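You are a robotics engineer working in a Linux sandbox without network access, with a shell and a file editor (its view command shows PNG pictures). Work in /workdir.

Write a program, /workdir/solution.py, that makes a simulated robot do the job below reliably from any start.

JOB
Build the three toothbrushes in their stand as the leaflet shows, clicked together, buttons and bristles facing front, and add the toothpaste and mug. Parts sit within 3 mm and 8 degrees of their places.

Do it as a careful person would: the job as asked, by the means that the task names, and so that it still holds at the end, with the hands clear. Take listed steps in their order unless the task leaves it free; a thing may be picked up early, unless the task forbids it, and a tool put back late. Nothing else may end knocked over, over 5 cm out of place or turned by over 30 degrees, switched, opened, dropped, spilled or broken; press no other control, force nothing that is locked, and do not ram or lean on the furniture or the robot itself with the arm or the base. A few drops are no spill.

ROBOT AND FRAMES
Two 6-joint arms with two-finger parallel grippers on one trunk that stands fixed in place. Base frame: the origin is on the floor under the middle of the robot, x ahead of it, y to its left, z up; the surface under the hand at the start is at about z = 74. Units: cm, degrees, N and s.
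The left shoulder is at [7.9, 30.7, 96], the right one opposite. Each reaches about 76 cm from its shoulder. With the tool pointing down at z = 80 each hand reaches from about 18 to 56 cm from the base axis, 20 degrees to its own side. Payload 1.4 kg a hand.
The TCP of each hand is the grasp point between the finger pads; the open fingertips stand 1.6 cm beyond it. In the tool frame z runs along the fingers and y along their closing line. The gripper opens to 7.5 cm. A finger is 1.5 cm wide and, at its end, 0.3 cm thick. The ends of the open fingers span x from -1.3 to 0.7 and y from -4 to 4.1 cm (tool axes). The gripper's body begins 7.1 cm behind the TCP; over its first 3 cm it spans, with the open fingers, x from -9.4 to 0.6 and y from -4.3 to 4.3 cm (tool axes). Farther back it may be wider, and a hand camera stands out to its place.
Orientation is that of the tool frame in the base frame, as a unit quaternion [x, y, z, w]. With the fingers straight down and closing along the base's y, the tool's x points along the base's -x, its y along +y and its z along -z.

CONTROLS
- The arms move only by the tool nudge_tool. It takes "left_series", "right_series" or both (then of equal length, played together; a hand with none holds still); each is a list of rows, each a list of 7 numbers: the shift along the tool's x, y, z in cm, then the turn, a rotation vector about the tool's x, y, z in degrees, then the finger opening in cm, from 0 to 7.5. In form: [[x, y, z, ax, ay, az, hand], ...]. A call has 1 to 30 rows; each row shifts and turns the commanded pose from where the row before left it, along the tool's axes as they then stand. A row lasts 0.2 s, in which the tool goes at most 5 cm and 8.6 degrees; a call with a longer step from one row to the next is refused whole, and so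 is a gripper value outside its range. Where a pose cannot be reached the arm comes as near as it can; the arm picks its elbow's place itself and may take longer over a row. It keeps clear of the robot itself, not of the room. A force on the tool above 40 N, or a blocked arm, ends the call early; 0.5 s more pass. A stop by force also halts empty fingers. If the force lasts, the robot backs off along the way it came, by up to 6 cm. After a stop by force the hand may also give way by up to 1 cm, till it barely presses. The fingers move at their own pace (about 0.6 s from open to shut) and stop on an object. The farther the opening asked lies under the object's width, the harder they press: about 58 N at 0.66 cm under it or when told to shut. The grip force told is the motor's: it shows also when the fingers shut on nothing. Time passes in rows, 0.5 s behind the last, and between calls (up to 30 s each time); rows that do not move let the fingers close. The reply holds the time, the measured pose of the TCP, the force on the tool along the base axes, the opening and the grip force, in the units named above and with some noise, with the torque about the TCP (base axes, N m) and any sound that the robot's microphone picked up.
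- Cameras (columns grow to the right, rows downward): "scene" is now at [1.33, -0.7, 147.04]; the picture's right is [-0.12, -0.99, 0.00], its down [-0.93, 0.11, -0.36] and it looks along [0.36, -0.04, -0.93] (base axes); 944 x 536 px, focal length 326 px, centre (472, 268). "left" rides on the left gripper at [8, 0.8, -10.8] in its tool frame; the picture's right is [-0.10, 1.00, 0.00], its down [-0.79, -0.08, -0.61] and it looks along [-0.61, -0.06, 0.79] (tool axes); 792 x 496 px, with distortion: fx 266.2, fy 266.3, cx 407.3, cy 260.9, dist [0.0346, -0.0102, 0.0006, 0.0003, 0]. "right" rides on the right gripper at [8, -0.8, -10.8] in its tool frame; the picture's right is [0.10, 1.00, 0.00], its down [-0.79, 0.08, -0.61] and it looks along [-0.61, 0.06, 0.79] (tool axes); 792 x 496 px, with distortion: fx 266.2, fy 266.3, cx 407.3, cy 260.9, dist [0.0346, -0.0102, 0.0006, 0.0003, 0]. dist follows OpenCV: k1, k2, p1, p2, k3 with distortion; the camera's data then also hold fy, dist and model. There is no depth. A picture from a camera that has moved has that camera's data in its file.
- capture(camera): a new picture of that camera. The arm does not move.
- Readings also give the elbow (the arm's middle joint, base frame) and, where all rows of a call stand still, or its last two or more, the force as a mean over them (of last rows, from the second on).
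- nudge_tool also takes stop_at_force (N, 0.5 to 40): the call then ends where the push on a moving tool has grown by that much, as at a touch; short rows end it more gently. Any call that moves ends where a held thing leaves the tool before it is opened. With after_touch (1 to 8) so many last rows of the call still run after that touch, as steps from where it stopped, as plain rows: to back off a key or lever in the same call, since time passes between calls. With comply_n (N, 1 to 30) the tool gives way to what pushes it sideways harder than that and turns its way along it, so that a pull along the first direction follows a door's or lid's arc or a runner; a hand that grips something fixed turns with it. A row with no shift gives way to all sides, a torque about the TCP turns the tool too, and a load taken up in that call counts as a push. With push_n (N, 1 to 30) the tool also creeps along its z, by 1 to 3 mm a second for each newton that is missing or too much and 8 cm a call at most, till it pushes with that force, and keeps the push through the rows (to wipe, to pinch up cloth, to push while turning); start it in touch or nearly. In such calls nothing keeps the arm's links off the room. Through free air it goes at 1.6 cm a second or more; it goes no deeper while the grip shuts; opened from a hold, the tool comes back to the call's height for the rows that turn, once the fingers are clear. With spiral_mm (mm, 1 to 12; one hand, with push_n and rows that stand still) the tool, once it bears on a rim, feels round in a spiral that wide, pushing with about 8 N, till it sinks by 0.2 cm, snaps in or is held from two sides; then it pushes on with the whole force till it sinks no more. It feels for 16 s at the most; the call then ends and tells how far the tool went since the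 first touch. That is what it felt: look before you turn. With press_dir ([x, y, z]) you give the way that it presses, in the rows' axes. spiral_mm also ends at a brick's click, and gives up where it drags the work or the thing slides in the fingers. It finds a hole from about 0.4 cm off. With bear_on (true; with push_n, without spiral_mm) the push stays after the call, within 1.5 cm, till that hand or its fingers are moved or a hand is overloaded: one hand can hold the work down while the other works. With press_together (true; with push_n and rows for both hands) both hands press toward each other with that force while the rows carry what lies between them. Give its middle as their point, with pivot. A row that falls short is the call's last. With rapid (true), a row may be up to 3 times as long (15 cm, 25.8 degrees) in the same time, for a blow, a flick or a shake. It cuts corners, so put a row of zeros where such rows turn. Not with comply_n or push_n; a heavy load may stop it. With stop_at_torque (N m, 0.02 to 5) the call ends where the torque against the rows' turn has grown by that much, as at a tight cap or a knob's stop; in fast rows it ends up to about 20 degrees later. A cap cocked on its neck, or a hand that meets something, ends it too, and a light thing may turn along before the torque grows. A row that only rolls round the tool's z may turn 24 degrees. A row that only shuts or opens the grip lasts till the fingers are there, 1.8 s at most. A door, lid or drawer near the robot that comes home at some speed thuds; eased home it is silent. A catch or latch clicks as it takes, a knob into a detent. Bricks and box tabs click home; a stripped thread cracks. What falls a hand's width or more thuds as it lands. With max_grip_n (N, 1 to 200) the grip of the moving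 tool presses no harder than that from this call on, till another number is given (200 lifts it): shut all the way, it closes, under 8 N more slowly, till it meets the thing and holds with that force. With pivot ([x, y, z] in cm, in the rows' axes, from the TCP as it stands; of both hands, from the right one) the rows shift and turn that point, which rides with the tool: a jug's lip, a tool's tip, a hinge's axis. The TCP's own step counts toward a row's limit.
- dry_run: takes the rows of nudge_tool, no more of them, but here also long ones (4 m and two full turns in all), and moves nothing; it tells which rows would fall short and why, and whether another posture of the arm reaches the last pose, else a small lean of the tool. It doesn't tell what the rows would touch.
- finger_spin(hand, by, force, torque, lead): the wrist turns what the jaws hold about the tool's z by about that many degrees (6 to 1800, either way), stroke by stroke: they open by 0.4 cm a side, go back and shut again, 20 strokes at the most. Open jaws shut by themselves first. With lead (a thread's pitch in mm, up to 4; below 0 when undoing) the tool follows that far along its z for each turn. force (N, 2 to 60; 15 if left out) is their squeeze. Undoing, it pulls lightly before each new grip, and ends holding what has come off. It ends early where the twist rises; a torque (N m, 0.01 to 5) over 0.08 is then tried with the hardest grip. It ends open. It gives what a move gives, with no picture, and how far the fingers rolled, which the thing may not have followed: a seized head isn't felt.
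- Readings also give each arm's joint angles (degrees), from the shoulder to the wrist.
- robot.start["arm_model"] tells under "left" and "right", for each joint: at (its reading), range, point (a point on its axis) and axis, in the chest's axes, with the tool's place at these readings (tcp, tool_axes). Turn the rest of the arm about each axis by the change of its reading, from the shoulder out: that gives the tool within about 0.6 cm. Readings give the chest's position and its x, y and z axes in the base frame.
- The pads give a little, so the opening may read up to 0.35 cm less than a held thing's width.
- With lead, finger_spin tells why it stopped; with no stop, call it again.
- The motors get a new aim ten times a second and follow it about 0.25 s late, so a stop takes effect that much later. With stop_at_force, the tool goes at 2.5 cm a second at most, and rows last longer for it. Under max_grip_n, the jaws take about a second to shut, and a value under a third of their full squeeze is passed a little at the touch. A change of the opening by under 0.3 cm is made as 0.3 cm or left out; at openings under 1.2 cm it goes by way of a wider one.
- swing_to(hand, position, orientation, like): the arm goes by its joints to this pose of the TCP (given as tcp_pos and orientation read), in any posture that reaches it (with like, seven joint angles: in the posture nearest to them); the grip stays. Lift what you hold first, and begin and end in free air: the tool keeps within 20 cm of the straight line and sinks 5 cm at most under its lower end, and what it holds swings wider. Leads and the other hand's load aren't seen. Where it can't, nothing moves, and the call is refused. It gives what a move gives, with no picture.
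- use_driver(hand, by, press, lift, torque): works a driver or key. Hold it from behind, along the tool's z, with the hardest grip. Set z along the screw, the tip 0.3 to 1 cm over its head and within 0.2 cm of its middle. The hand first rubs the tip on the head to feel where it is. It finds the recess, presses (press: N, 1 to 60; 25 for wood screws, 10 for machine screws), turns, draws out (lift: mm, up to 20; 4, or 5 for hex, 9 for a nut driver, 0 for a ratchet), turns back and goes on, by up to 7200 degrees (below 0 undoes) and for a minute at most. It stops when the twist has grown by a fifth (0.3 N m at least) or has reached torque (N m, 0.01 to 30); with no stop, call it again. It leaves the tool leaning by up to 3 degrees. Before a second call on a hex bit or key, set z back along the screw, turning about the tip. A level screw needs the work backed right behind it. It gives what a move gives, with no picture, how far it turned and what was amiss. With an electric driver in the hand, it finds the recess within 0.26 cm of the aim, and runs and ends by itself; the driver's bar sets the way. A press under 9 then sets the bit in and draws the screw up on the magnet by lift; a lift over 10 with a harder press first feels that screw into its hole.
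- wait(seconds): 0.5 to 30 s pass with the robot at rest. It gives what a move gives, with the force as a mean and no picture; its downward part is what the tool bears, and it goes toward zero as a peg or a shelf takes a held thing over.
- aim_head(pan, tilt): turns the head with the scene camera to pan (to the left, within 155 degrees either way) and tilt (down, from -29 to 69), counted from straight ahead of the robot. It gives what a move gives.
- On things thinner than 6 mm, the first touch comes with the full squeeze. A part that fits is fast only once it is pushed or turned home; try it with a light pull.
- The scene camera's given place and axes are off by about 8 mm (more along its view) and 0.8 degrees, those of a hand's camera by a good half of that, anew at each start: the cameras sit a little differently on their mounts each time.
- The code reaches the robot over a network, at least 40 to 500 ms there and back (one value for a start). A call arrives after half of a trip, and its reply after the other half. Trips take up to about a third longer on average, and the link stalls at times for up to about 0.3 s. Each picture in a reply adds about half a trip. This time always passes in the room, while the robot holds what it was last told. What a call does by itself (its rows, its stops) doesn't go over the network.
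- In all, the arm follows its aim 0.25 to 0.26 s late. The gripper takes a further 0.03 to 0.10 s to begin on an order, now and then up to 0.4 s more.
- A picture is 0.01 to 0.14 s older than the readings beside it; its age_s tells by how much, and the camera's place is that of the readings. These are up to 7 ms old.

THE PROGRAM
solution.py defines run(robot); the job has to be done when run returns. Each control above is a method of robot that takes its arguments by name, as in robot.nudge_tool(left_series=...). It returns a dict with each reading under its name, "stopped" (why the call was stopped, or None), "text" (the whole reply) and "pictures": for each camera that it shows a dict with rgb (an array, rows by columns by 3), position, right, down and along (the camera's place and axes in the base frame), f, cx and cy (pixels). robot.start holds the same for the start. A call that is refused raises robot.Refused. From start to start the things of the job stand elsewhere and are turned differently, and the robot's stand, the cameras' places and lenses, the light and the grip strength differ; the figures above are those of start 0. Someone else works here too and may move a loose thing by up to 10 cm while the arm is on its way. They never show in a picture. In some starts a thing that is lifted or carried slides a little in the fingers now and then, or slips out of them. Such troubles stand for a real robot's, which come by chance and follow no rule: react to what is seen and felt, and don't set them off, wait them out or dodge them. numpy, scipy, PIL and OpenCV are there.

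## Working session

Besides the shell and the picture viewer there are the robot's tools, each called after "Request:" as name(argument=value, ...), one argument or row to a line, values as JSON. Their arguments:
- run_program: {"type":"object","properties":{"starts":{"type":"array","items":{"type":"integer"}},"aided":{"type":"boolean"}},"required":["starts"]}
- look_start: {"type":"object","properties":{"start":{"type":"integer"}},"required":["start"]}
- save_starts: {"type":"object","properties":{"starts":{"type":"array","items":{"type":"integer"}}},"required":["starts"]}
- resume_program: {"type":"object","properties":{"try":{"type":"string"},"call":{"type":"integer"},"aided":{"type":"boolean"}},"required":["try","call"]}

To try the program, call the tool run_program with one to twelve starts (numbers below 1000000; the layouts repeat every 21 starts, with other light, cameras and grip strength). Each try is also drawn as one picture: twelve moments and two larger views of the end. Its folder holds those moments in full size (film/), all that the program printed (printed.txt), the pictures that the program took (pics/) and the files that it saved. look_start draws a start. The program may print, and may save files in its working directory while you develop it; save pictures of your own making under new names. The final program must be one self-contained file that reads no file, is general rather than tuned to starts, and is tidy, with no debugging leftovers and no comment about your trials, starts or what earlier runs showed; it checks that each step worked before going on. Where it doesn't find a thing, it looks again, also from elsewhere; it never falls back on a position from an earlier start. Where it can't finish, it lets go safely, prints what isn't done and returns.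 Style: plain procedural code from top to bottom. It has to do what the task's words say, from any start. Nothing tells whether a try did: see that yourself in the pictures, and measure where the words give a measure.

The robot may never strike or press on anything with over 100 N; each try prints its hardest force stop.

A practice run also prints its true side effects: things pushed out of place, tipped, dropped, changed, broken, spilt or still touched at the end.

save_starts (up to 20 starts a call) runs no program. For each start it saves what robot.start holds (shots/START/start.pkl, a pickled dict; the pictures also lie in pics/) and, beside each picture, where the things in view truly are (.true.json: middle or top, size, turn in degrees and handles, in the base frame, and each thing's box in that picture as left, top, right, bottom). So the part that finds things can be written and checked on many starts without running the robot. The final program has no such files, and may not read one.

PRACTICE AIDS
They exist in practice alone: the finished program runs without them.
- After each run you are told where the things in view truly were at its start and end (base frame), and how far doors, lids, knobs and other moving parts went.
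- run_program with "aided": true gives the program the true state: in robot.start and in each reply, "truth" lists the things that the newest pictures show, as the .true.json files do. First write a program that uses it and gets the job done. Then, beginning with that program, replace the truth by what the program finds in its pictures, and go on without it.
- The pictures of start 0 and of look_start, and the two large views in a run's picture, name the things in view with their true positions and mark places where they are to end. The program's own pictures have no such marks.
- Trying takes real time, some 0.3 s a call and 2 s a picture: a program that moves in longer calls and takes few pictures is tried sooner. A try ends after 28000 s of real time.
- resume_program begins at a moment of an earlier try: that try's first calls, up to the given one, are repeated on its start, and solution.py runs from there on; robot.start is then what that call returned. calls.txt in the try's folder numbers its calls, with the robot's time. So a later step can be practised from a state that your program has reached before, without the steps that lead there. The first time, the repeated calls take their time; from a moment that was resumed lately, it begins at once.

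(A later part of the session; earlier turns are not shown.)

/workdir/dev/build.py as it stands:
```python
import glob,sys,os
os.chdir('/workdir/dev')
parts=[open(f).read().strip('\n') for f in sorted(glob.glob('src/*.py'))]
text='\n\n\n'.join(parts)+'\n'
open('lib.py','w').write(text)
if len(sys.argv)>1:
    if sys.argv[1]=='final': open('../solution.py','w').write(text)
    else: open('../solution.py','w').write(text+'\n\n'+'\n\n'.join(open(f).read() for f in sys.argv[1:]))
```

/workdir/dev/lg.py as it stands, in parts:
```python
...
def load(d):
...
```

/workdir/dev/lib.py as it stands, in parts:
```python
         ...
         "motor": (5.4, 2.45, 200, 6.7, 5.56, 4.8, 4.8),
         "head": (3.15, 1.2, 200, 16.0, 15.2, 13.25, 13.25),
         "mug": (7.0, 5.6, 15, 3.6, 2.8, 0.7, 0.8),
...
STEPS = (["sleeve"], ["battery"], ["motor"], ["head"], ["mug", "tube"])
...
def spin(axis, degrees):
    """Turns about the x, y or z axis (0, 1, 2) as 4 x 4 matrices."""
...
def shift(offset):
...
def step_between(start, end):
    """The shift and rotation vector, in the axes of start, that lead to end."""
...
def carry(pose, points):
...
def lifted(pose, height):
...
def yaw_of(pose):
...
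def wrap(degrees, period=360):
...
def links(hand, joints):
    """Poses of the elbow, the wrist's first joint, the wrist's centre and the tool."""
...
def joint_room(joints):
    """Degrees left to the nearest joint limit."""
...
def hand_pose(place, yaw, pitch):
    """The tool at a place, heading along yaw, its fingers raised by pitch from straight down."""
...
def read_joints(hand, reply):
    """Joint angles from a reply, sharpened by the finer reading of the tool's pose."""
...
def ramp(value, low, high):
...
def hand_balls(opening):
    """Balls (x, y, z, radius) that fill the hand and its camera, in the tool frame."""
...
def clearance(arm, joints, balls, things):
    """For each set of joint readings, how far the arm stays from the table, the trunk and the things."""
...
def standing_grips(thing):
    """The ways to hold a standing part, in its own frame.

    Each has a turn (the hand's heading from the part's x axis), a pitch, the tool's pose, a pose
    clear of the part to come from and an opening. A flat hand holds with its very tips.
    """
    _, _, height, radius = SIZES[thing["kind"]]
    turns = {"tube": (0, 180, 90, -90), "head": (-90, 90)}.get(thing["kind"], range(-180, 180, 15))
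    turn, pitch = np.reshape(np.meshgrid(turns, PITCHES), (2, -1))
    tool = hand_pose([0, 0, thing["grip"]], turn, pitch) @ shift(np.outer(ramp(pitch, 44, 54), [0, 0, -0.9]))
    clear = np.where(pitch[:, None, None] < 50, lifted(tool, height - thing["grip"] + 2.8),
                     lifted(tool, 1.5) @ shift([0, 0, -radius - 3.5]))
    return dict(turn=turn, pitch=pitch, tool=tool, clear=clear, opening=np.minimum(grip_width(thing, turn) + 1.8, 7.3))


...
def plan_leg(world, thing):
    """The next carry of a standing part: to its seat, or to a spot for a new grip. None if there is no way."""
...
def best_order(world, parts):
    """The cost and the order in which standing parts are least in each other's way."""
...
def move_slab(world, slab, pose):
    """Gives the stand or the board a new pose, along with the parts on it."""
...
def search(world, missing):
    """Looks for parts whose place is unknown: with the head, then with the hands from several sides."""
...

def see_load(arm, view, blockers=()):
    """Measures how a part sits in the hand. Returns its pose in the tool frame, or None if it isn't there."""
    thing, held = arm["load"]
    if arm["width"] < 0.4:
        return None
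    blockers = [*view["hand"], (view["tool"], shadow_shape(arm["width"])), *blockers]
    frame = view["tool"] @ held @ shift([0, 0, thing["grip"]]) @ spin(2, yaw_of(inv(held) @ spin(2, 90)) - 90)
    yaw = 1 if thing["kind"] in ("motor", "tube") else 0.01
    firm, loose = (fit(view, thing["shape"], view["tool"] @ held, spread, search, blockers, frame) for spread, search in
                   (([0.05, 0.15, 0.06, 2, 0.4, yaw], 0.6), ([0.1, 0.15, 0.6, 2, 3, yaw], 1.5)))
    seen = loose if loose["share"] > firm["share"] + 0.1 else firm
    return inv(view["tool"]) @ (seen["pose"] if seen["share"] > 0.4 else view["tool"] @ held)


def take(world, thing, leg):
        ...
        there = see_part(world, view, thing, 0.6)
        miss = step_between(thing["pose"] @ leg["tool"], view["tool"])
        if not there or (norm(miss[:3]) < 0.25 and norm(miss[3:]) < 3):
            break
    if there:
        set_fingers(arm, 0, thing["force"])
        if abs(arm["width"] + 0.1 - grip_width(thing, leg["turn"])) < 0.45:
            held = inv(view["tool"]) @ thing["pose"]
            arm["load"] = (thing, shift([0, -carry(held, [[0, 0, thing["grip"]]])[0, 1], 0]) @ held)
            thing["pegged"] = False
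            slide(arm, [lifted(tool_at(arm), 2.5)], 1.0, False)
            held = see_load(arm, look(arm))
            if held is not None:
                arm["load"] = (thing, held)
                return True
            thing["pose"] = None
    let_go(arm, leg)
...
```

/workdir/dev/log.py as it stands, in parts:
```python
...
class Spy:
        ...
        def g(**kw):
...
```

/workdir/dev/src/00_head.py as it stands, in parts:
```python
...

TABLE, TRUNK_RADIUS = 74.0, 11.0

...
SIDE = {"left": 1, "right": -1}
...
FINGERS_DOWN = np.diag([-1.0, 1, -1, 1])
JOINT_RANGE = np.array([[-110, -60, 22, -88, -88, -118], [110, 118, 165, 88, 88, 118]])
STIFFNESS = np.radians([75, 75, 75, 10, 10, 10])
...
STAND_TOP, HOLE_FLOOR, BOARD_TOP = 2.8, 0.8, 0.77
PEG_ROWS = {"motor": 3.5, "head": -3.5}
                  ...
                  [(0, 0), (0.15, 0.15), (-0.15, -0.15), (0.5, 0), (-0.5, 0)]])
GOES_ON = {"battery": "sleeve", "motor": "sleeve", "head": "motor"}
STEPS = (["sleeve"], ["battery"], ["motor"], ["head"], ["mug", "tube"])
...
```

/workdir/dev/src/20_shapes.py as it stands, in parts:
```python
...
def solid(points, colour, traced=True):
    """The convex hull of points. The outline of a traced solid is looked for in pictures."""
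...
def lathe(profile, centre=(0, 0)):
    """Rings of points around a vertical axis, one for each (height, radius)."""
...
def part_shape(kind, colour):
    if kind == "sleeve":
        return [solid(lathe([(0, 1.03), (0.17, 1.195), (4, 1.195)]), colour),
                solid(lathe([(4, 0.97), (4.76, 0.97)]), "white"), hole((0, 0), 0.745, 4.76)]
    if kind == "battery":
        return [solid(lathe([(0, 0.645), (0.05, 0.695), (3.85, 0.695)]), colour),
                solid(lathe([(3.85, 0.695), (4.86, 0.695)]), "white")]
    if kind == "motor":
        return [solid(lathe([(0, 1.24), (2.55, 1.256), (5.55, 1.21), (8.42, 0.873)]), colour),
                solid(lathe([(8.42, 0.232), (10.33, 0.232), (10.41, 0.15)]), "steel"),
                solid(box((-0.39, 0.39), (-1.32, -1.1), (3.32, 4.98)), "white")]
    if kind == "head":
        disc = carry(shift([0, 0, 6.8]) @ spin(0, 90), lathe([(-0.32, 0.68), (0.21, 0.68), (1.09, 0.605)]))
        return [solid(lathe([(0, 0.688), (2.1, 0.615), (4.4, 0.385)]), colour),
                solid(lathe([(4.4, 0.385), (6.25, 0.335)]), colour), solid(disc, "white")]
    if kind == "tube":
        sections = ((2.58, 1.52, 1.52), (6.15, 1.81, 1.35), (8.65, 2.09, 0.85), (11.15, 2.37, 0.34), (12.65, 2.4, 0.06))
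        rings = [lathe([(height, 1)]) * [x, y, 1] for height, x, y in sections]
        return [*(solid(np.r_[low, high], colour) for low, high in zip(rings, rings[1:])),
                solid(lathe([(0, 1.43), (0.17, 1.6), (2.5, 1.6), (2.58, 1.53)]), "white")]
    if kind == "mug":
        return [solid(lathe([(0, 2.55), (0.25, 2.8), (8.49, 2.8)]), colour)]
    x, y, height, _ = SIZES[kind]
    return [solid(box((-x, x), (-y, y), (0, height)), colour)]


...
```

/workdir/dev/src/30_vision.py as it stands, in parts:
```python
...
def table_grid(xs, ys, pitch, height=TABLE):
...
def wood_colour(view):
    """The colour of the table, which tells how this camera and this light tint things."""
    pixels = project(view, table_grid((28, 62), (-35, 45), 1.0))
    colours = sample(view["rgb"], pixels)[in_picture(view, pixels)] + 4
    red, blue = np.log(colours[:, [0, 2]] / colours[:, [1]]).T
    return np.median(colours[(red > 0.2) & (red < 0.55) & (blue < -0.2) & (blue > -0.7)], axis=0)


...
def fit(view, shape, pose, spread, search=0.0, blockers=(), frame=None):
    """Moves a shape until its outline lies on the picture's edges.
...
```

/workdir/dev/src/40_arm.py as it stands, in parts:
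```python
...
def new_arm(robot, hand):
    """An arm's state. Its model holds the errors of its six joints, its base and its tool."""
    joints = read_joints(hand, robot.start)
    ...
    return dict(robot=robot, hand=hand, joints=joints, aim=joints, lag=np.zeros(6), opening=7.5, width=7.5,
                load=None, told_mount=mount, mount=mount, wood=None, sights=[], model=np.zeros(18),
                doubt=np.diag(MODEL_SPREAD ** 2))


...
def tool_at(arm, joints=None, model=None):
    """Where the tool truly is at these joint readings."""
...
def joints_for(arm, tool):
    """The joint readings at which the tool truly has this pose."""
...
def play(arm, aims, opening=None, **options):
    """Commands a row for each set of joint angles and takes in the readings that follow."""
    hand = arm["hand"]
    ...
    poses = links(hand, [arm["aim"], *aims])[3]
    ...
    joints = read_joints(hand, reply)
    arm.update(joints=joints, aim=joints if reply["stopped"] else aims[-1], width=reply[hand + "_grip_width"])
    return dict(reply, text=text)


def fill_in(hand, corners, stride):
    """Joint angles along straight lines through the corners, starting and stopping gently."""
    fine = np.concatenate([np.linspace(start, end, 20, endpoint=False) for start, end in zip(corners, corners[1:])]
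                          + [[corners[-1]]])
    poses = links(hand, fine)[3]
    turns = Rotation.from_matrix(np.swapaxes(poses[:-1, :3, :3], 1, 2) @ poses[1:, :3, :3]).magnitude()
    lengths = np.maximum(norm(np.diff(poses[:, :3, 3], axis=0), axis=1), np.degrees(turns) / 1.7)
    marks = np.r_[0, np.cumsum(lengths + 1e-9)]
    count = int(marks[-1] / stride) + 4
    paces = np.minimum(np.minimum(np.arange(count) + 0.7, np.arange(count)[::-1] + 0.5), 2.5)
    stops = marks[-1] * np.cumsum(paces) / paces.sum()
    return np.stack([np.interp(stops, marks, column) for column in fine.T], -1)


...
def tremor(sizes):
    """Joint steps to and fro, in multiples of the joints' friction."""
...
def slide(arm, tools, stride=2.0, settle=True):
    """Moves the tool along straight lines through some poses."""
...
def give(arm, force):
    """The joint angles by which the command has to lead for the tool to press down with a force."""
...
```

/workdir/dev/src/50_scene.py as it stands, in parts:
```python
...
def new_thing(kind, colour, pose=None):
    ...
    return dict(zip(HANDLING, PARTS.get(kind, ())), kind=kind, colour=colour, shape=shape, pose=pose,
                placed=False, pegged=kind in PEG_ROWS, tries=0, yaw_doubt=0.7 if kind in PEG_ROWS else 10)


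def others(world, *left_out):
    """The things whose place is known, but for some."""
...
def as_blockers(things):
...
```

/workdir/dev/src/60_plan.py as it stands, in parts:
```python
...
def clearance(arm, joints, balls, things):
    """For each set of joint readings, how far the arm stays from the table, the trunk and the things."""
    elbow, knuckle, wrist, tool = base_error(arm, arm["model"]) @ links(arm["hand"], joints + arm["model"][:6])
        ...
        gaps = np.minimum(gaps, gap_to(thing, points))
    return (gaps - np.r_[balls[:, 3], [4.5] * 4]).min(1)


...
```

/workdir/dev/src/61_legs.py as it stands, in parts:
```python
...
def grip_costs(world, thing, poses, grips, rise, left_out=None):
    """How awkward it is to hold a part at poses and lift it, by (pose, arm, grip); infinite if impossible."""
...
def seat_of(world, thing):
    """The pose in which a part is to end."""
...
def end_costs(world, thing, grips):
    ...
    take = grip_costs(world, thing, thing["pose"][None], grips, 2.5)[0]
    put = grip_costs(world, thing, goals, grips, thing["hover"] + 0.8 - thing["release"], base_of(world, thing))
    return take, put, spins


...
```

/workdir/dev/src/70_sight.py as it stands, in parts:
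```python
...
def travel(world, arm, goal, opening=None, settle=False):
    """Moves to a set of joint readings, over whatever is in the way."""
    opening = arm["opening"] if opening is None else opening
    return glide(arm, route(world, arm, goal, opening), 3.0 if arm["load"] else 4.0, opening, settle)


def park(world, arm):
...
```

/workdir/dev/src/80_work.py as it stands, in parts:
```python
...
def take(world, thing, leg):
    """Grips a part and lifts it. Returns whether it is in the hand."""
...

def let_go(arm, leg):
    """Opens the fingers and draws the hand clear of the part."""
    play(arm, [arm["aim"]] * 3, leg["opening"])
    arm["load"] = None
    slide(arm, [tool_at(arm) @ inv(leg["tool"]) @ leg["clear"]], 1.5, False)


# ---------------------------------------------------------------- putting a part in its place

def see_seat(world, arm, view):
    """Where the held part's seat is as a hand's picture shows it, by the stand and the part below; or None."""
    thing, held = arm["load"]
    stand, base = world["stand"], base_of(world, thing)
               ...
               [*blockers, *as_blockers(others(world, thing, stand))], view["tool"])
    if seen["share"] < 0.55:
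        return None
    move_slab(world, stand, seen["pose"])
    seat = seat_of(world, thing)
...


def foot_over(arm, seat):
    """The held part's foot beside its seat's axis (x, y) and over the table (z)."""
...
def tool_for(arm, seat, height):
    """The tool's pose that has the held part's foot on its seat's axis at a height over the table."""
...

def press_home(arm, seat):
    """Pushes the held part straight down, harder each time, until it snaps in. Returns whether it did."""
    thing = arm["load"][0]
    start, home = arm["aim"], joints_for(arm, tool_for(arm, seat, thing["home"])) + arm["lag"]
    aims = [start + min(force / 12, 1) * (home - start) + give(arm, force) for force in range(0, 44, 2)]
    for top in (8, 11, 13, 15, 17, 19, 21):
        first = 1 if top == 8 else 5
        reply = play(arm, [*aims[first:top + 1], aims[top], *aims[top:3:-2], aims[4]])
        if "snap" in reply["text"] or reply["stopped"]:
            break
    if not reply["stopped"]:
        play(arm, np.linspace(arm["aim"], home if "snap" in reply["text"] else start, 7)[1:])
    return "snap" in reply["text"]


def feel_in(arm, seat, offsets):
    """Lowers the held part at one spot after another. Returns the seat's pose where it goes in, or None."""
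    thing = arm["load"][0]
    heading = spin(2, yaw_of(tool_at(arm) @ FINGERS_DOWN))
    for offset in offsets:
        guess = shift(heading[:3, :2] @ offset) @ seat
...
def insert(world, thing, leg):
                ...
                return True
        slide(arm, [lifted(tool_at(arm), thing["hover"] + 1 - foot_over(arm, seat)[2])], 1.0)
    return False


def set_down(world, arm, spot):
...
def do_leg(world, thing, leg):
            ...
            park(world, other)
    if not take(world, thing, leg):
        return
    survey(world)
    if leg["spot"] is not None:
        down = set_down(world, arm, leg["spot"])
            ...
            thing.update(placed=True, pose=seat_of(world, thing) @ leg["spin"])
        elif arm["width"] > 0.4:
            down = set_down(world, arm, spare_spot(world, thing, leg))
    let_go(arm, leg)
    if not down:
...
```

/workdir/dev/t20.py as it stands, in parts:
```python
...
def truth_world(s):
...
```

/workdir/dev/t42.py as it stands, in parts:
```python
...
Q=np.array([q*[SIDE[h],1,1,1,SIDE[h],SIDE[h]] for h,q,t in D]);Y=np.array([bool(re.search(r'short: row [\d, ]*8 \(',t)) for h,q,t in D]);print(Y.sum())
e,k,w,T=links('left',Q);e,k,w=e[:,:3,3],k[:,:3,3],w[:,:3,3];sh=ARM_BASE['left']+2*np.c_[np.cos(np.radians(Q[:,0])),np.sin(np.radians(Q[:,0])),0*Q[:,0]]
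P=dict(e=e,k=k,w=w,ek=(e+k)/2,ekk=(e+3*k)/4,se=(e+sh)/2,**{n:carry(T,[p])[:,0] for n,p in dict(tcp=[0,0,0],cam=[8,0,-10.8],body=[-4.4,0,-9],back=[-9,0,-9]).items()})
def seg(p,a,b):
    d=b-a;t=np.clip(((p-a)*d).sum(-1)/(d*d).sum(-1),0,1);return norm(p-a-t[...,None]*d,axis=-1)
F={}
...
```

```bash
cd /workdir/dev; cat >> t42.py <<'EOF'
print()
arm=dict(hand='left',model=np.zeros(18));C=clearance(arm,Q,hand_balls(4),[]);ok=(C>0.1)&(joint_room(Q)>3)&(np.degrees(np.arcsin(-T[:,2,0]))>-2)
best=[]
for x in (0,3,6,9):
  for z in (84,88,92,96):
    for half in (20,30,36,45):
      f=seg(w,np.array([x,-half,z*1.]),np.array([x,half,z*1.]))
      best.append(max((Y[ok&(f<=t)].sum()-0.35*(~Y)[ok&(f<=t)].sum(),x,z,half,round(t,1)) for t in f[Y]))
print(sorted(best)[-6:],Y[ok].sum(),ok.sum())
f=F['w_bar2']
for t in range(13,24): m=ok&(f>t)&(f<=t+1);print(t,Y[m].sum(),m.sum())
for i in np.flatnonzero(ok&Y&(f>18)): print(Q[i],w[i],P['cam'][i],round(f[i],1),round(C[i],1))
EOF
python3 t42.py | tail -32
```

```text
[ 49.   3. 151.   5.  -4. -10.]  row 8 (row 8: the arm would meet the robot's body; short by 0.6 cm and 1.0 degrees; no clear posture r
[  48.    8.  152.   27.  -40. -102.]  row 8 (row 8: the arm would meet the robot's body; short by 1.6 cm and 1.0 degrees; no clear posture r
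[ 38.   8. 151.  -1.   1.   3.] : row 8 (row 8: the arm would meet the robot's body; short by 1.5 cm and 2.0 degrees; no clear posture 
[-62.  43. 102. -11. -38. -31.] : row 7, 8 (row 7: the arm would meet the robot's body; short by 4.1 cm and 7.0 degrees; another postur

[(np.float64(26.85), 3, 92, 30, np.float64(20.7)), (np.float64(27.200000000000003), 6, 92, 36, np.float64(17.6)), (np.float64(27.35), 0, 88, 30, np.float64(24.3)), (np.float64(27.75), 9, 92, 30, np.float64(14.6)), (np.float64(28.0), 6, 92, 30, np.float64(17.6)), (np.float64(28.65), 3, 88, 30, np.float64(21.7))] 51 667
13 0 2
14 6 8
15 6 8
16 13 22
17 6 20
18 3 23
19 3 32
20 5 49
21 1 48
22 2 36
23 1 46
[-65.  59.  65.  48. -37. -76.] [ 27. -15.  94.] [ 32. -11.  81.] 20.8 2.3
[ 24.   8. 160. -21.   5.   8.] [25. 39. 93.] [19. 35. 82.] 20.7 1.4
[-50.  10. 134.  26. -27. -70.] [23.  9. 98.] [28. 16. 87.] 18.3 4.9
[-44.  19. 136.  22. -33. -84.] [25. 11. 94.] [30. 17. 82.] 19.5 2.1
[ 49.   3. 151.   5.  -4. -10.] [20. 47. 96.] [13. 41. 86.] 22.4 3.2
[  62.   15.  144.   29.  -32. -106.] [16. 50. 93.] [11. 54. 82.] 22.1 1.4
[  48.    8.  152.   27.  -40. -102.] [18. 44. 94.] [15. 48. 81.] 18.6 2.8
[ 19. -30. 150.  38.  -4.  -9.] [ 21.  35. 105.] [12. 34. 95.] 20.6 12.4
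[ -67.   65.   53.   67.  -17. -107.] [ 25. -16.  94.] [ 35. -15.  84.] 19.1 1.0
[ 38.   8. 151.  -1.   1.   3.] [24. 44. 95.] [17. 38. 85.] 23.1 2.1
[-62.  43. 102. -11. -38. -31.] [26. -9. 94.] [27. -7. 80.] 20.6 3.9
[ -28.    5.  143.   38.  -38. -100.] [25. 20. 97.] [29. 25. 85.] 19.7 6.1
[ -4. -10. 148.  37.   1.  13.] [ 25.  29. 100.] [13. 27. 94.] 20.8 7.9
[ -5. -35. 144.  50.  -4. -11.] [ 20.  29. 108.] [11. 31. 98.] 21.8 15.4
[-71.  36.  82.  44. -12. -33.] [ 21. -12. 104.] [23. -3. 94.] 18.7 1.1
```

```bash
cd /workdir/dev; python3 - <<'EOF'
def sub(f,old,new):
    s=open(f).read();assert s.count(old)==1,(f,old,s.count(old));open(f,'w').write(s.replace(old,new))
sub('src/30_vision.py',"table_grid((28, 62), (-35, 45), 1.0)","table_grid((26, 86), (-55, 55), 1.0)")
sub('src/00_head.py',"[110, 118, 165, 88, 88, 118]","[110, 118, 155, 88, 88, 118]")
sub('src/00_head.py',"TABLE, TRUNK_RADIUS = 74.0, 11.0","TABLE, TRUNK_RADIUS, CHEST_ROOM = 74.0, 11.0, 17.0")
sub('src/20_shapes.py','''[solid(lathe([(0, 1.24), (2.55, 1.256), (5.55, 1.21), (8.42, 0.873)]), colour),
                solid(lathe([(8.42, 0.232), (10.33, 0.232), (10.41, 0.15)]), "steel"),''','''[solid(lathe([(0, 1.24), (1.3, 1.25), (5.55, 1.215), (8.41, 0.875)]), colour),
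                solid(lathe([(8.41, 0.245), (10.28, 0.245), (10.4, 0.14)]), "steel"),''')
sub('src/60_plan.py','''    return (gaps - np.r_[balls[:, 3], [4.5] * 4]).min(1)
''','''    chest = norm(wrist[:, :3, 3] - np.clip(wrist[:, :3, 3], [6, -30, 92], [6, 30, 92]), axis=1) - CHEST_ROOM
    return np.minimum((gaps - np.r_[balls[:, 3], [4.5] * 4]).min(1), chest)
''')
sub('src/60_plan.py',"from the table, the trunk and the things","from the table, the robot and the things")
sub('src/40_arm.py',"load=None, told_mount","adrift=False, load=None, told_mount")
sub('src/40_arm.py','''width=reply[hand + "_grip_width"])
    return dict(reply, text=text)
''','''width=reply[hand + "_grip_width"])
    arm["adrift"] |= bool(reply["stopped"]) or "out of reach" in text
    return dict(reply, text=text)


def anchor(arm):
    """Commands the pose that the arm has: after a stop or a pose out of reach, the command is no longer known."""
    hand, side, q = arm["hand"], SIDE[arm["hand"]], arm["joints"]
    tool = links(hand, q)[3]
    try:
        reply = arm["robot"].swing_to(hand=hand, position=tool[:3, 3].tolist(),
                                      orientation=Rotation.from_matrix(tool[:3, :3]).as_quat().tolist(),
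                                      like=np.r_[-side * q[0], q[1], 0, q[2:4], 90 + side * q[4], side * q[5]].tolist())
    except arm["robot"].Refused:
        return
    arm.update(aim=q, joints=read_joints(hand, reply), lag=np.zeros(6), adrift=bool(reply["stopped"]))
''')
sub('src/70_sight.py','''    opening = arm["opening"] if opening is None else opening
''','''    opening = arm["opening"] if opening is None else opening
    if arm["adrift"]:
        anchor(arm)
''')
sub('src/50_scene.py',"placed=False, pegged=kind in PEG_ROWS, tries=0,","placed=False, pegged=kind in PEG_ROWS, tries=0, misses=[],\n               ")
sub('src/61_legs.py','''    put = grip_costs(world, thing, goals,''','''    for leg in thing["misses"]:
        unlike = (wrap(grips["turn"] - leg["turn"]) / 40) ** 2 + ((grips["pitch"] - leg["pitch"]) / 15) ** 2
        take[list(SIDE).index(leg["arm"]["hand"])] += 3 * np.exp(-unlike)
    put = grip_costs(world, thing, goals,''')
s=open('src/80_work.py').read()
def cut(a,b): return s[s.index(a):s.index(b)]
s=s.replace(cut('def let_go','# ---------------------------------------------------------------- putting'),'''def let_go(arm, leg):
    """Opens the fingers and draws the hand clear of the part."""
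    tool = tool_at(arm)
    play(arm, [arm["aim"]] * 3, leg["opening"])
    if arm["adrift"]:
        play(arm, arm["aim"] + tremor(np.linspace(3, 0, 7)))
        arm["lag"] = arm["aim"] - arm["joints"]
    arm["load"] = None
    slide(arm, [tool, tool @ inv(leg["tool"]) @ leg["clear"]], 1.5, False)


''')
s=s.replace(cut('    if seen["share"] < 0.55:\n        return None\n    move_slab','def foot_over'),'''    sure = seen["share"] > 0.55 and seen["count"] >= 15
    if sure:
        move_slab(world, stand, seen["pose"])
    seat = seat_of(world, thing)
    if base is not None:
        pose, spread = seat_of(world, base), [0.07, 0.07, 0.04] if sure else [0.2, 0.2, 0.15]
        seen = fit(view, base["shape"], pose, [*spread, 0.4, 0.4, 1], 0.3 if sure else 1.0,
                   [*blockers, *as_blockers(others(world, thing, base))], pose @ shift([0, 0, HOLE_FLOOR - base["home"]]))
        if seen["share"] > 0.6:
            top = [0, 0, thing["rim"] - base["home"], 1]
            return shift(((seen["pose"] - pose) @ top)[:3]) @ seat
    return seat if sure else None


''')
s=s.replace(cut('def press_home','def feel_in'),'''def press_home(arm, seat):
    """Pushes the held part straight down, harder each time, until it snaps in. Returns whether it did.

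    A brush head that sinks all the way under a light push is beside its shaft, not on it.
    """
    thing = arm["load"][0]
    home, newton = joints_for(arm, tool_for(arm, seat, thing["home"])) + arm["lag"], give(arm, 1)
    text = play(arm, np.linspace(arm["aim"], home + 3 * newton, 7)[1:])["text"]
    beside = thing["kind"] == "head" and foot_over(arm, seat)[2] < thing["home"] + 0.55
    for push in PUSHES:
        if "snap" in text or beside:
            break
        forces = np.linspace(3, push, 5)
        text = play(arm, home + np.outer([*forces, *forces[::-1]], newton), rapid=True)["text"]
    if not arm["adrift"]:
        play(arm, np.linspace(arm["aim"], home, 4)[1:])
    return "snap" in text


''')
s=s.replace('''thing["hover"] + 1 - foot_over(arm, seat)[2])], 1.0)
''','''thing["hover"] + 1 - foot_over(arm, seat)[2])], 1.0)
        if arm["adrift"]:
            anchor(arm)
''')
s=s.replace('''    if not take(world, thing, leg):
        return
''','''    if not take(world, thing, leg):
        thing["misses"].append(leg)
        return
''')
s=s.replace('''        elif arm["width"] > 0.4:
''','''        elif arm["width"] > 0.4:
            thing["misses"].append(leg)
''')
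open('src/80_work.py','w').write(s)
sub('src/00_head.py','GOES_ON =','PUSHES = (25, 33, 42)\nGOES_ON =')
EOF
python3 build.py; cat t20.py; python3 - <<'EOF'
from lg import *
for d,n in (('017_start45',91),('017_start46',83),('017_start47',91),('017_start47',139),('017_start46',122)):
    e=min(load(d),key=lambda e:abs(e['n']-n));a=e['arm'];g=give(a,1)
    for f in (26,30): s=step_between(links(a['hand'],a['joints'])[3],links(a['hand'],a['joints']+f*g)[3]);print(d,e['n'],e['load'][0],f,f*g,norm(s[:3]).round(1),norm(s[3:]).round(1))
EOF
```

```text
from dv import *
import types,warnings;warnings.simplefilter('ignore')
def truth_world(s):
    S=pickle.load(open(f'../shots/{s}/start.pkl','rb'));R=types.SimpleNamespace(start=S);w=new_world(R);w['arms']={h:new_arm(R,h) for h in SIDE}
    f=[f for f in glob.glob('../runs/*/scene.pkl') if int(f.split('start')[1].split('/')[0])%21==s]
    if not f: return
    D=pickle.load(open(f[0],'rb'));v=make_view(D['pic'],camera_pose(D['pic']));v['wood']=wood_colour(v);first_survey(w,v)
    ts=[t for t in D['truth'] if t['name']=='toothbrush stand'][0];G=tpose(ts)@inv(w['stand']['pose'])
    for t in w['things']:
        if t['pose'] is not None: t['pose']=G@t['pose']
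    for t in w['parts']:
        if t['pose'] is None: t['pose']=upright([68.4,37.8,74])
    return w
if __name__=='__main__':
  for s in map(int,sys.argv[1:]):
    w=truth_world(s)
    if w is None: continue
    out=[];t0=time.time()
    for kinds in(['sleeve'],['battery'],['motor'],['head'],['mug'],['tube']):
        todo=[t for t in w['parts'] if t['kind'] in kinds]
        for t in todo:
            o=t['kind'][:2]+':'
            for k in range(4):
                L=plan_leg(w,t)
                if L is None: o+='NONE';t['pose']=seat_of(w,t);break
                o+=f"{L['arm']['hand'][0].upper()}{L['pitch']}";t['pose']=L['goal']
                if k==0: c=L['cost']
                if L['final']: o+=f'({c:.0f})';break
            out.append(o)
    print(s,f'{time.time()-t0:.0f}s',' '.join(out))
017_start45 91 motor 26 [-0.   10.93  6.61 12.17  5.62 -0.  ] 17.7 30.2
017_start45 91 motor 30 [-0.   12.61  7.63 14.05  6.48 -0.01] 20.1 34.9
017_start46 82 motor 26 [-0.    8.16  4.92  0.13 -2.79  0.03] 8.9 13.5
017_start46 82 motor 30 [-0.    9.42  5.68  0.15 -3.22  0.04] 10.2 15.6
017_start47 91 motor 26 [-0.   11.54  7.03 15.47  9.01  0.03] 21.4 35.2
017_start47 91 motor 30 [-0.   13.31  8.11 17.85 10.39  0.03] 24.4 40.6
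017_start47 139 head 26 [-0.    8.69  5.69  5.13 -0.55 -0.04] 10.8 19.5
017_start47 139 head 30 [-0.   10.03  6.57  5.91 -0.63 -0.04] 12.3 22.5
017_start46 122 head 26 [-0.    8.21  5.72  5.45  0.54  0.02] 10.1 19.4
017_start46 122 head 30 [-0.    9.47  6.6   6.29  0.63  0.03] 11.5 22.4
```

```bash
cd /workdir/dev; cat > t20c.py <<'EOF'
from t20 import *
for s in map(int,sys.argv[1:]):
    w=truth_world(s)
    if w is None: print(s,'no data');continue
    out=[];t0=time.time();n=0
    for kinds in STEPS:
        while True:
            todo=[t for t in w['parts'] if t['kind'] in kinds and not t['placed']]
            if not todo: break
            t=best_order(w,todo)[1][0];L=plan_leg(w,t);n+=1;t['tries']+=1
            o=t['kind'][:2]+t.get('hole',' ')[0].strip()+':'
            if L is None or t['tries']>4: o+='NONE';t.update(pose=seat_of(w,t),placed=True)
            else:
                o+=f"{L['arm']['hand'][0].upper()}{L['pitch']}"
                if L['spot'] is None: t.update(pose=seat_of(w,t)@L['spin'],placed=True);o+=f"({L['cost']:.0f})"
                else: t['pose']=L['spot'];o+='>'
            out.append(o)
    print(s,f'{time.time()-t0:.0f}s',n,' '.join(out),flush=True)
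EOF
(python3 t20c.py 0 1 2 3 4 5 6 7 8 9 10 > o1.txt 2>&1 &  python3 t20c.py 11 12 13 14 15 16 17 18 19 20 > o2.txt 2>&1; wait); cat o1.txt o2.txt
```

```text
0 23s 16 slp:L37(2) slt:L50(3) slo:R30(2) bat:L44(1) bap:R20(0) bao:L37(1) mot:R30(1) moo:R20(0) mop:R20(1) heo:R20(2) het:R20> het:L50(2) hep:R20> hep:L50(2) mu:L30(0) tu:L50(4)
1 20s 16 slt:L20(2) slp:L20(2) slo:L30(2) bat:L20(0) bap:L37(1) bao:L20(0) mot:R50(4) mop:R30(1) moo:R30(0) het:R20> het:L20(0) hep:R20> hep:L20(0) heo:R37(2) mu:L30(1) tu:L50(4)
2 17s 16 slp:L50(3) slt:L50(2) slo:R50(2) bao:R50(2) bat:L50(2) bap:L50(3) mot:L50(3) mop:R62(5) moo:R50(2) het:L54(3) hep:L58(4) heo:NONE mu:L20> mu:R37(1) tu:L20> tu:R50(3)
3 19s 14 slt:L30(2) slp:L30(2) slo:L20(2) bat:L20(0) bap:L10(0) bao:L20(0) mot:R37(1) mop:R30(0) moo:R30(0) het:R44(2) hep:R30(1) heo:R30(0) mu:L37(1) tu:L44(6)
4 19s 17 slt:R20(2) slp:L30(2) slo:R37(2) bat:R20(0) bap:R20(0) bao:L20(0) moo:R30(1) mot:R20(1) mop:R20(1) het:R20> het:R20(1) hep:R20> hep:R20(1) heo:R20> heo:L30(1) mu:L20(0) tu:L30(1)
5 15s 15 slp:L20(2) slt:R37(2) slo:L20(2) bat:L20(0) bap:L20(0) bao:L20(0) mot:R50(3) mop:R37(1) moo:R30(0) heo:R37(1) het:R54(4) hep:R44(2) mu:L37(1) tu:L54> tu:R30(1)
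6 11s 17 slt:R50(2) slp:L54(3) slo:L50(3) bat:R30(0) bap:R30(0) bao:R30(0) moo:R37(1) mot:R20(0) mop:R30(1) het:R20> het:R30(1) hep:R20> hep:R37(2) heo:R20> heo:R50(4) mu:L54(3) tu:L54(4)
7 21s 17 slt:L30(2) slp:L30(2) slo:L30(2) bat:L30(0) bap:L20(1) bao:L20(0) mot:R30(1) moo:R20(0) mop:R20(1) heo:R10> het:R10> hep:R10> het:L50(3) hep:L37(1) heo:L30(1) mu:L20(0) tu:L30(1)
8 16s 16 slt:L30(2) slp:L30(2) slo:L30(2) bat:L37(2) bap:L20(0) bao:L37(1) mop:R50(3) moo:R50(3) mot:L54(4) het:R20> het:L20(0) hep:R20> hep:L20(0) heo:R50(3) mu:L30(1) tu:L50(4)
9 19s 17 slt:L20(2) slp:L30(2) slo:L30(2) bat:L20(0) bap:L10(0) bao:L10(1) moo:R20(0) mot:L50(4) mop:R30(1) het:R0> het:L30(0) hep:R10> hep:L30(0) heo:R0> heo:L20(0) mu:L20(0) tu:L50(3)
10 17s 16 slt:L30(2) slp:L30(2) slo:L30(2) bat:L20(0) bap:R37(1) bao:R20(0) mot:R50(3) mop:R37(1) moo:R30(0) hep:R20> hep:L30(0) het:R58(5) heo:R37(1) mu:L37(1) tu:L37> tu:R30(1)
11 no data
12 no data
13 no data
14 no data
15 no data
16 no data
17 no data
18 no data
19 no data
20 no data
```

```bash
cd /workdir/dev; ls ../runs/*/scene.pkl | tr '\n' ' '; cat > t43.py <<'EOF'
from t20 import *
for s in range(21):
    T=json.load(open(glob.glob(f'../shots/{s}/pics/*scene.true.json')[0]));T=T if isinstance(T,list) else T['things']
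    print(s,[(t['name'][:10],t['centre'][:2],t['yaw']) for t in T if t['name'] in('toothbrush stand','peg board','leaflet')])
w=truth_world(2);t=[t for t in w['parts'] if t['kind']=='head' and t['hole']=='orange'][0];g=standing_grips(t)
S=seat_of(w,t);print(S[:3,3],yaw_of(S))
for h,a in w['arms'].items():
    for i in range(len(g['turn'])):
        if g['pitch'][i]>40: print(h,g['turn'][i],g['pitch'][i],joints_for(a,S@g['tool'][i]),joints_for(a,lifted(S@g['tool'][i],3.55))[2],joints_for(a,S@g['clear'][i])[2])
EOF
python3 t43.py
```

```text
../runs/010_start21/scene.pkl ../runs/010_start22/scene.pkl ../runs/010_start23/scene.pkl ../runs/010_start24/scene.pkl ../runs/010_start25/scene.pkl ../runs/010_start26/scene.pkl ../runs/010_start27/scene.pkl ../runs/010_start28/scene.pkl ../runs/010_start29/scene.pkl ../runs/010_start30/scene.pkl ../runs/010_start31/scene.pkl 0 [('toothbrush', [44.7, -14.9], -151.0), ('peg board', [46.5, -43.0], -101.0)]
1 [('toothbrush', [47.0, 0.7], -103.0), ('peg board', [41.1, -30.5], -87.0)]
2 [('toothbrush', [66.7, -3.9], -102.0)]
3 [('toothbrush', [46.8, -2.4], -83.0)]
4 [('toothbrush', [47.1, -2.4], 90.0)]
5 [('toothbrush', [49.5, 0.7], -88.0)]
6 [('toothbrush', [62.1, -9.8], 61.0), ('peg board', [47.8, -40.9], -56.0)]
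7 [('toothbrush', [41.8, -4.5], -169.0), ('peg board', [33.3, -29.7], -94.0)]
8 [('toothbrush', [50.8, 10.4], -88.0)]
9 [('toothbrush', [45.1, 0.9], -130.0), ('peg board', [29.9, -31.1], -99.0)]
10 [('toothbrush', [51.0, 0.0], -90.0), ('peg board', [45.8, -36.9], -72.0)]
11 [('toothbrush', [47.2, 3.9], 102.0), ('peg board', [46.4, -30.5], -99.0)]
12 [('toothbrush', [47.7, 8.9], -97.0)]
13 [('toothbrush', [39.5, -0.4], 180.0)]
14 [('toothbrush', [47.7, 11.2], -65.0)]
15 [('toothbrush', [46.0, 10.0], -90.0)]
16 [('toothbrush', [40.4, 6.8], -87.0)]
17 [('toothbrush', [61.7, -4.0], 68.0), ('peg board', [45.0, -35.4], -112.0)]
18 [('toothbrush', [42.6, -1.2], -100.0), ('peg board', [43.1, -32.1], -53.0)]
19 [('toothbrush', [45.0, -4.4], -86.0)]
20 [('toothbrush', [49.9, -6.4], -94.0), ('peg board', [49.9, -36.9], -113.0)]
[67.28 -3.1  87.25] -102.0
left -90 44 [ -26.63   79.6    13.76  129.7   -10.11 -169.36] 13.76078511179124 13.76078511179124
left 90 44 [-30.58  74.77  13.76  49.    12.79  13.59] 13.76078511179124 13.76078511179124
left -90 50 [ -26.28   80.68   13.76  134.67  -10.89 -170.71] 13.76078511179124 13.76078511179124
left 90 50 [-31.17  75.29  13.76  42.56  14.57  12.6 ] 13.76078511179124 13.76078511179124
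left -90 54 [ -26.06   81.48   13.76  137.93  -11.33 -171.63] 13.76078511179124 13.76078511179124
left 90 54 [-31.58  75.86  13.76  38.01  15.73  11.81] 13.76078511179124 38.249439328189865
left -90 58 [ -25.9    82.43   13.76  141.04  -11.76 -172.53] 13.76078511179124 13.76078511179124
left 90 58 [-31.89  67.45  33.15  23.01  16.77  10.85] 13.76078511179124 52.515196931331886
left -90 62 [ -25.75   83.41   13.76  144.14  -12.12 -173.44] 13.76078511179124 13.76078511179124
left 90 62 [-32.19  62.13  46.59  10.81  17.74   9.79] 39.08178517875905 62.413846254587426
right -90 44 [ 19.9   78.82  13.76 126.77  21.54 155.88] 13.76078511179124 13.76078511179124
right 90 44 [ 28.35  74.08  13.76  55.81 -26.73 -31.43] 13.76078511179124 13.76078511179124
right -90 50 [ 19.12  79.94  13.76 131.87  23.33 158.79] 13.76078511179124 13.76078511179124
right 90 50 [ 29.57  74.57  13.76  49.95 -30.55 -29.69] 13.76078511179124 13.76078511179124
right -90 54 [ 18.63  80.78  13.76 135.29  24.34 160.81] 13.76078511179124 13.76078511179124
right 90 54 [ 30.41  75.12  13.76  45.66 -33.07 -28.23] 13.76078511179124 25.540917945220897
right -90 58 [ 18.28  81.78  13.76 138.57  25.32 162.81] 13.76078511179124 13.76078511179124
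right 90 58 [ 31.04  67.96  30.52  32.05 -35.37 -26.33] 13.76078511179124 44.24934439212393
right -90 62 [ 17.95  82.83  13.76 141.88  26.16 164.86] 13.76078511179124 13.76078511179124
right 90 62 [ 31.65  62.51  44.18  19.62 -37.55 -24.13] 35.34311642917208 55.00829894660561
```

```bash
cd /workdir/dev; cat > ed.py <<'EOF'
def sub(f,old,new):
    f='/workdir/dev/src/'+[x for x in __import__('os').listdir('/workdir/dev/src') if x.startswith(f)][0]
    s=open(f).read();assert s.count(old)==1,(f,old,s.count(old));open(f,'w').write(s.replace(old,new))
def redef(f,name,new):
    import re
    f='/workdir/dev/src/'+[x for x in __import__('os').listdir('/workdir/dev/src') if x.startswith(f)][0]
    s=open(f).read();a=s.index(f'def {name}(');m=re.search(r'\n\n\n(def |# ---)',s[a:]);b=a+m.start() if m else len(s)
    open(f,'w').write(s[:a]+new.strip('\n')+(s[b:] if m else '\n'))
EOF
python3 - <<'EOF'
from ed import *
sub('61','''    tool = hand_pose([0, 0, thing["grip"]], turn, pitch) @ shift(np.outer(ramp(pitch, 44, 54), [0, 0, -0.9]))
''','''    level = thing["grip"] + (thing["kind"] == "head") * 1.6 * ramp(pitch, 54, 62)
    tool = hand_pose(np.outer(level, [0, 0, 1]), turn, pitch) @ shift(np.outer(ramp(pitch, 44, 54), [0, 0, -0.9]))
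''')
sub('61',"A flat hand holds with its very tips.\n","A flat hand holds with its very tips,\n    and a brush head higher up, to keep off the table.\n")
sub('00','"head": (3.15, 1.2,','"head": (3.15, 1.05,')
sub('80','''    frame = view["tool"] @ held @ shift([0, 0, thing["grip"]]) @ spin(2,''','''    frame = view["tool"] @ held @ shift([0, 0, pinch_height(held)]) @ spin(2,''')
sub('80','''carry(held, [[0, 0, thing["grip"]]])[0, 1]''','''carry(held, [[0, 0, pinch_height(held)]])[0, 1]''')
sub('80','def see_load(','''def pinch_height(held):
    """How far over its foot a part is between the finger pads."""
    return carry(inv(held), [[0, 0, 0.4]])[0, 2]


def see_load(''')
EOF
python3 build.py log.py hooks.py; python3 t20c.py 2 6
```

```text
2 17s 16 slp:L50(3) slt:L50(2) slo:R50(2) bao:R50(2) bat:L50(2) bap:L50(3) mot:L50(3) mop:R62(5) moo:R50(2) het:L54(3) hep:L58(4) heo:L62(5) mu:L20> mu:R37(1) tu:L20> tu:R50(3)
6 12s 17 slt:R50(2) slp:L54(3) slo:L50(3) bat:R30(0) bap:R30(0) bao:R30(0) moo:R37(1) mot:R20(0) mop:R30(1) het:R20> het:R30(1) hep:R20> hep:R37(2) heo:R20> heo:L58(4) mu:L54(3) tu:L54(4)
```

Request:
run_program(
  starts=[65,53,55,56],
  aided=true,
)

```text
start 65: the program ran to its end; ended at 1006 s after 445 calls; force stops 0; side effects: none; picture: runs/022_start65/film.png
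truly, at the start (base frame, cm): toothbrush stand middle [66.7, -3.9, 75.4], turned -102.0 degrees; battery sleeve middle [41.2, -0.6, 76.4], turned 58.0 degrees; toothbrush battery middle [54.6, -1.7, 76.5], turned 159.0 degrees; battery sleeve middle [50.0, 28.1, 76.4], turned -124.0 degrees; toothbrush battery middle [47.8, 22.1, 76.5], turned 39.0 degrees; battery sleeve middle [46.6, 4.8, 76.4], turned 142.0 degrees; toothbrush battery middle [53.3, 7.2, 76.5], turned -148.0 degrees; toothpaste tube middle [38.7, 35.7, 80.3], turned -140.0 degrees; tooth mug middle [59.6, 20.5, 78.2], turned -93.0 degrees; motor unit middle [49.7, -21.8, 80.0], turned -108.0 degrees; brush head middle [40.9, -25.8, 78.5], turned -108.0 degrees; motor unit middle [47.7, -28.0, 80.0], turned -108.0 degrees; brush head middle [44.9, -13.4, 78.5], turned -108.0 degrees; motor unit middle [51.8, -15.7, 80.0], turned -108.0 degrees; brush head middle [42.9, -19.6, 78.5], turned -108.0 degrees; peg board middle [46.4, -20.8, 75.3], turned -108.0 degrees
truly, at the end (base frame, cm): toothbrush stand middle [66.7, -3.9, 75.4], turned -102.0 degrees; battery sleeve middle [69.9, 9.3, 77.2], turned 92.0 degrees; battery sleeve middle [68.6, 3.2, 77.2], turned -147.0 degrees; battery sleeve middle [67.3, -3.0, 77.2], turned 121.0 degrees; toothpaste tube middle [66.0, -9.3, 81.1], turned 79.0 degrees; tooth mug middle [64.1, -16.2, 79.0], turned -122.0 degrees; motor unit middle [69.9, 9.3, 84.0], turned -102.0 degrees; brush head middle [69.7, 9.3, 91.1], turned -102.0 degrees; motor unit middle [68.6, 3.2, 84.0], turned -104.0 degrees; brush head middle [68.4, 3.2, 91.1], turned -102.0 degrees; motor unit middle [67.3, -3.0, 84.0], turned -104.0 degrees; brush head middle [67.1, -3.0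, 91.1], turned -102.0 degrees
not done: []

start 53: the program ran to its end; ended at 857 s after 378 calls; force stops 0; side effects: none; picture: runs/022_start53/film.png
truly, at the start (base frame, cm): toothbrush stand middle [47.2, 3.9, 75.4], turned 102.0 degrees; battery sleeve middle [63.7, 32.5, 76.4], turned -146.0 degrees; toothbrush battery middle [72.4, 22.8, 76.5], turned 143.0 degrees; battery sleeve middle [36.3, 35.1, 76.4], turned -165.0 degrees; toothbrush battery middle [68.9, 18.8, 76.5], turned 74.0 degrees; battery sleeve middle [40.1, 44.2, 76.4], turned 48.0 degrees; toothbrush battery middle [35.9, 13.5, 76.5], turned 129.0 degrees; toothpaste tube middle [42.9, 29.9, 80.3], turned -2.0 degrees; tooth mug middle [53.9, 26.5, 78.2], turned 174.0 degrees; motor unit middle [49.8, -31.0, 80.0], turned -99.0 degrees; brush head middle [41.7, -36.4, 78.5], turned -99.0 degrees; motor unit middle [48.9, -37.4, 80.0], turned -99.0 degrees; brush head middle [43.7, -23.5, 78.5], turned -99.0 degrees; motor unit middle [50.8, -24.6, 80.0], turned -99.0 degrees; brush head middle [42.7, -29.9, 78.5], turned -99.0 degrees; peg board middle [46.4, -30.5, 75.3], turned -99.0 degrees
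truly, at the end (base frame, cm): toothbrush stand middle [47.2, 3.9, 75.4], turned 102.0 degrees; battery sleeve middle [49.5, -9.4, 77.2], turned 177.0 degrees; battery sleeve middle [48.3, -3.3, 77.2], turned 115.0 degrees; toothbrush battery middle [47.0, 2.9, 77.7], turned 38.0 degrees; battery sleeve middle [47.1, 2.9, 77.2], turned -7.0 degrees; toothpaste tube middle [37.0, -0.6, 75.3], turned 9.0 degrees; tooth mug middle [44.7, 16.0, 79.0], turned 141.0 degrees; motor unit middle [49.5, -9.4, 84.0], turned 99.0 degrees; brush head middle [49.7, -9.4, 91.1], turned 104.0 degrees; motor unit middle [48.3, -3.3, 84.0], turned 102.0 degrees; brush head middle [48.5, -3.2, 91.1], turned 102.0 degrees; motor unit middle [42.3, -27.5, 76.0], turned -84.0 degrees; brush head middle [42.6, -30.0, 78.5], turned -99.0 degrees
not done: [('motor', 'orange'), ('head', 'orange'), ('tube', 'blue')]

start 55: the program ran to its end; ended at 1138 s after 504 calls; force stops 0; side effects: none; picture: runs/022_start55/film.png
truly, at the start (base frame, cm): toothbrush stand middle [39.5, -0.4, 75.4], turned 180.0 degrees; battery sleeve middle [42.7, 51.6, 76.4], turned 164.0 degrees; toothbrush battery middle [30.0, 34.8, 76.5], turned -133.0 degrees; battery sleeve middle [65.2, 28.6, 76.4], turned -75.0 degrees; toothbrush battery middle [21.7, 6.8, 76.5], turned 47.0 degrees; battery sleeve middle [47.9, 44.6, 76.4], turned -8.0 degrees; toothbrush battery middle [34.6, 42.0, 76.5], turned -81.0 degrees; toothpaste tube middle [41.0, 20.1, 80.3], turned -12.0 degrees; tooth mug middle [47.8, 37.3, 78.2], turned 75.0 degrees; motor unit middle [50.4, -24.6, 80.0], turned -105.0 degrees; brush head middle [41.8, -29.0, 78.5], turned -105.0 degrees; motor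 unit middle [48.8, -30.9, 80.0], turned -105.0 degrees; brush head middle [45.2, -16.5, 78.5], turned -105.0 degrees; motor unit middle [52.1, -18.3, 80.0], turned -105.0 degrees; brush head middle [43.5, -22.8, 78.5], turned -105.0 degrees; cell block middle [26.0, 22.0, 74.9], turned -90.0 degrees
truly, at the end (base frame, cm): toothbrush stand middle [39.5, -0.4, 75.4], turned 180.0 degrees; battery sleeve middle [40.4, -0.8, 77.2], turned -127.0 degrees; toothpaste tube middle [34.2, -0.6, 81.1], turned -3.0 degrees; tooth mug middle [27.0, -0.2, 79.0], turned 3.0 degrees; motor unit middle [53.1, -0.9, 84.0], turned 178.0 degrees; brush head middle [56.3, 49.0, 77.7], turned -75.0 degrees; motor unit middle [46.7, -0.9, 84.0], turned 178.0 degrees; brush head middle [46.7, -0.7, 91.1], turned -180.0 degrees; motor unit middle [40.4, -0.8, 84.0], turned 178.0 degrees; brush head middle [40.4, -0.6, 91.1], turned 179.0 degrees; cell block middle [26.0, 22.0, 74.9], turned -90.0 degrees
not done: [('head', 'teal')]

start 56: the program ran to its end; ended at 707 s after 326 calls; force stops 0; side effects: none; picture: runs/022_start56/film.png
truly, at the start (base frame, cm): toothbrush stand middle [47.7, 11.2, 75.4], turned -65.0 degrees; battery sleeve middle [42.8, 43.3, 76.4], turned 23.0 degrees; toothbrush battery middle [31.7, 12.9, 76.5], turned -90.0 degrees; battery sleeve middle [67.0, 35.3, 76.4], turned 154.0 degrees; toothbrush battery middle [43.6, 38.9, 76.5], turned -19.0 degrees; battery sleeve middle [36.6, 44.3, 76.4], turned 41.0 degrees; toothbrush battery middle [26.7, -6.3, 76.5], turned 126.0 degrees; toothpaste tube middle [51.3, 49.6, 80.3], turned 166.0 degrees; tooth mug middle [52.9, 39.3, 78.2], turned 72.0 degrees;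 motor unit middle [56.4, -18.5, 80.0], turned -76.0 degrees; brush head middle [50.9, -26.5, 78.5], turned -76.0 degrees; motor unit middle [57.9, -24.8, 80.0], turned -76.0 degrees; brush head middle [47.8, -13.9, 78.5], turned -76.0 degrees; motor unit middle [54.8, -12.2, 80.0], turned -76.0 degrees; brush head middle [49.4, -20.2, 78.5], turned -76.0 degrees; cell block middle [31.0, 27.0, 74.9], turned -90.0 degrees
truly, at the end (base frame, cm): toothbrush stand middle [47.7, 11.2, 75.4], turned -65.0 degrees; battery sleeve middle [42.4, 23.5, 77.2], turned -51.0 degrees; battery sleeve middle [45.0, 17.9, 77.2], turned 102.0 degrees; battery sleeve middle [47.7, 12.1, 77.2], turned -19.0 degrees; toothpaste tube middle [50.3, 6.5, 81.1], turned 115.0 degrees; tooth mug middle [53.0, -0.2, 79.0], turned 25.0 degrees; motor unit middle [42.4, 23.5, 84.0], turned -66.0 degrees; brush head middle [42.2, 23.4, 91.1], turned -65.0 degrees; motor unit middle [45.0, 17.9, 84.0], turned -66.0 degrees; brush head middle [44.9, 17.8, 91.1], turned -62.0 degrees; motor unit middle [47.7, 12.1, 84.0], turned -66.0 degrees; brush head middle [47.5, 12.0, 91.1], turned -65.0 degrees; cell block middle [31.0, 27.0, 74.9], turned -90.0 degrees
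not done: []
```

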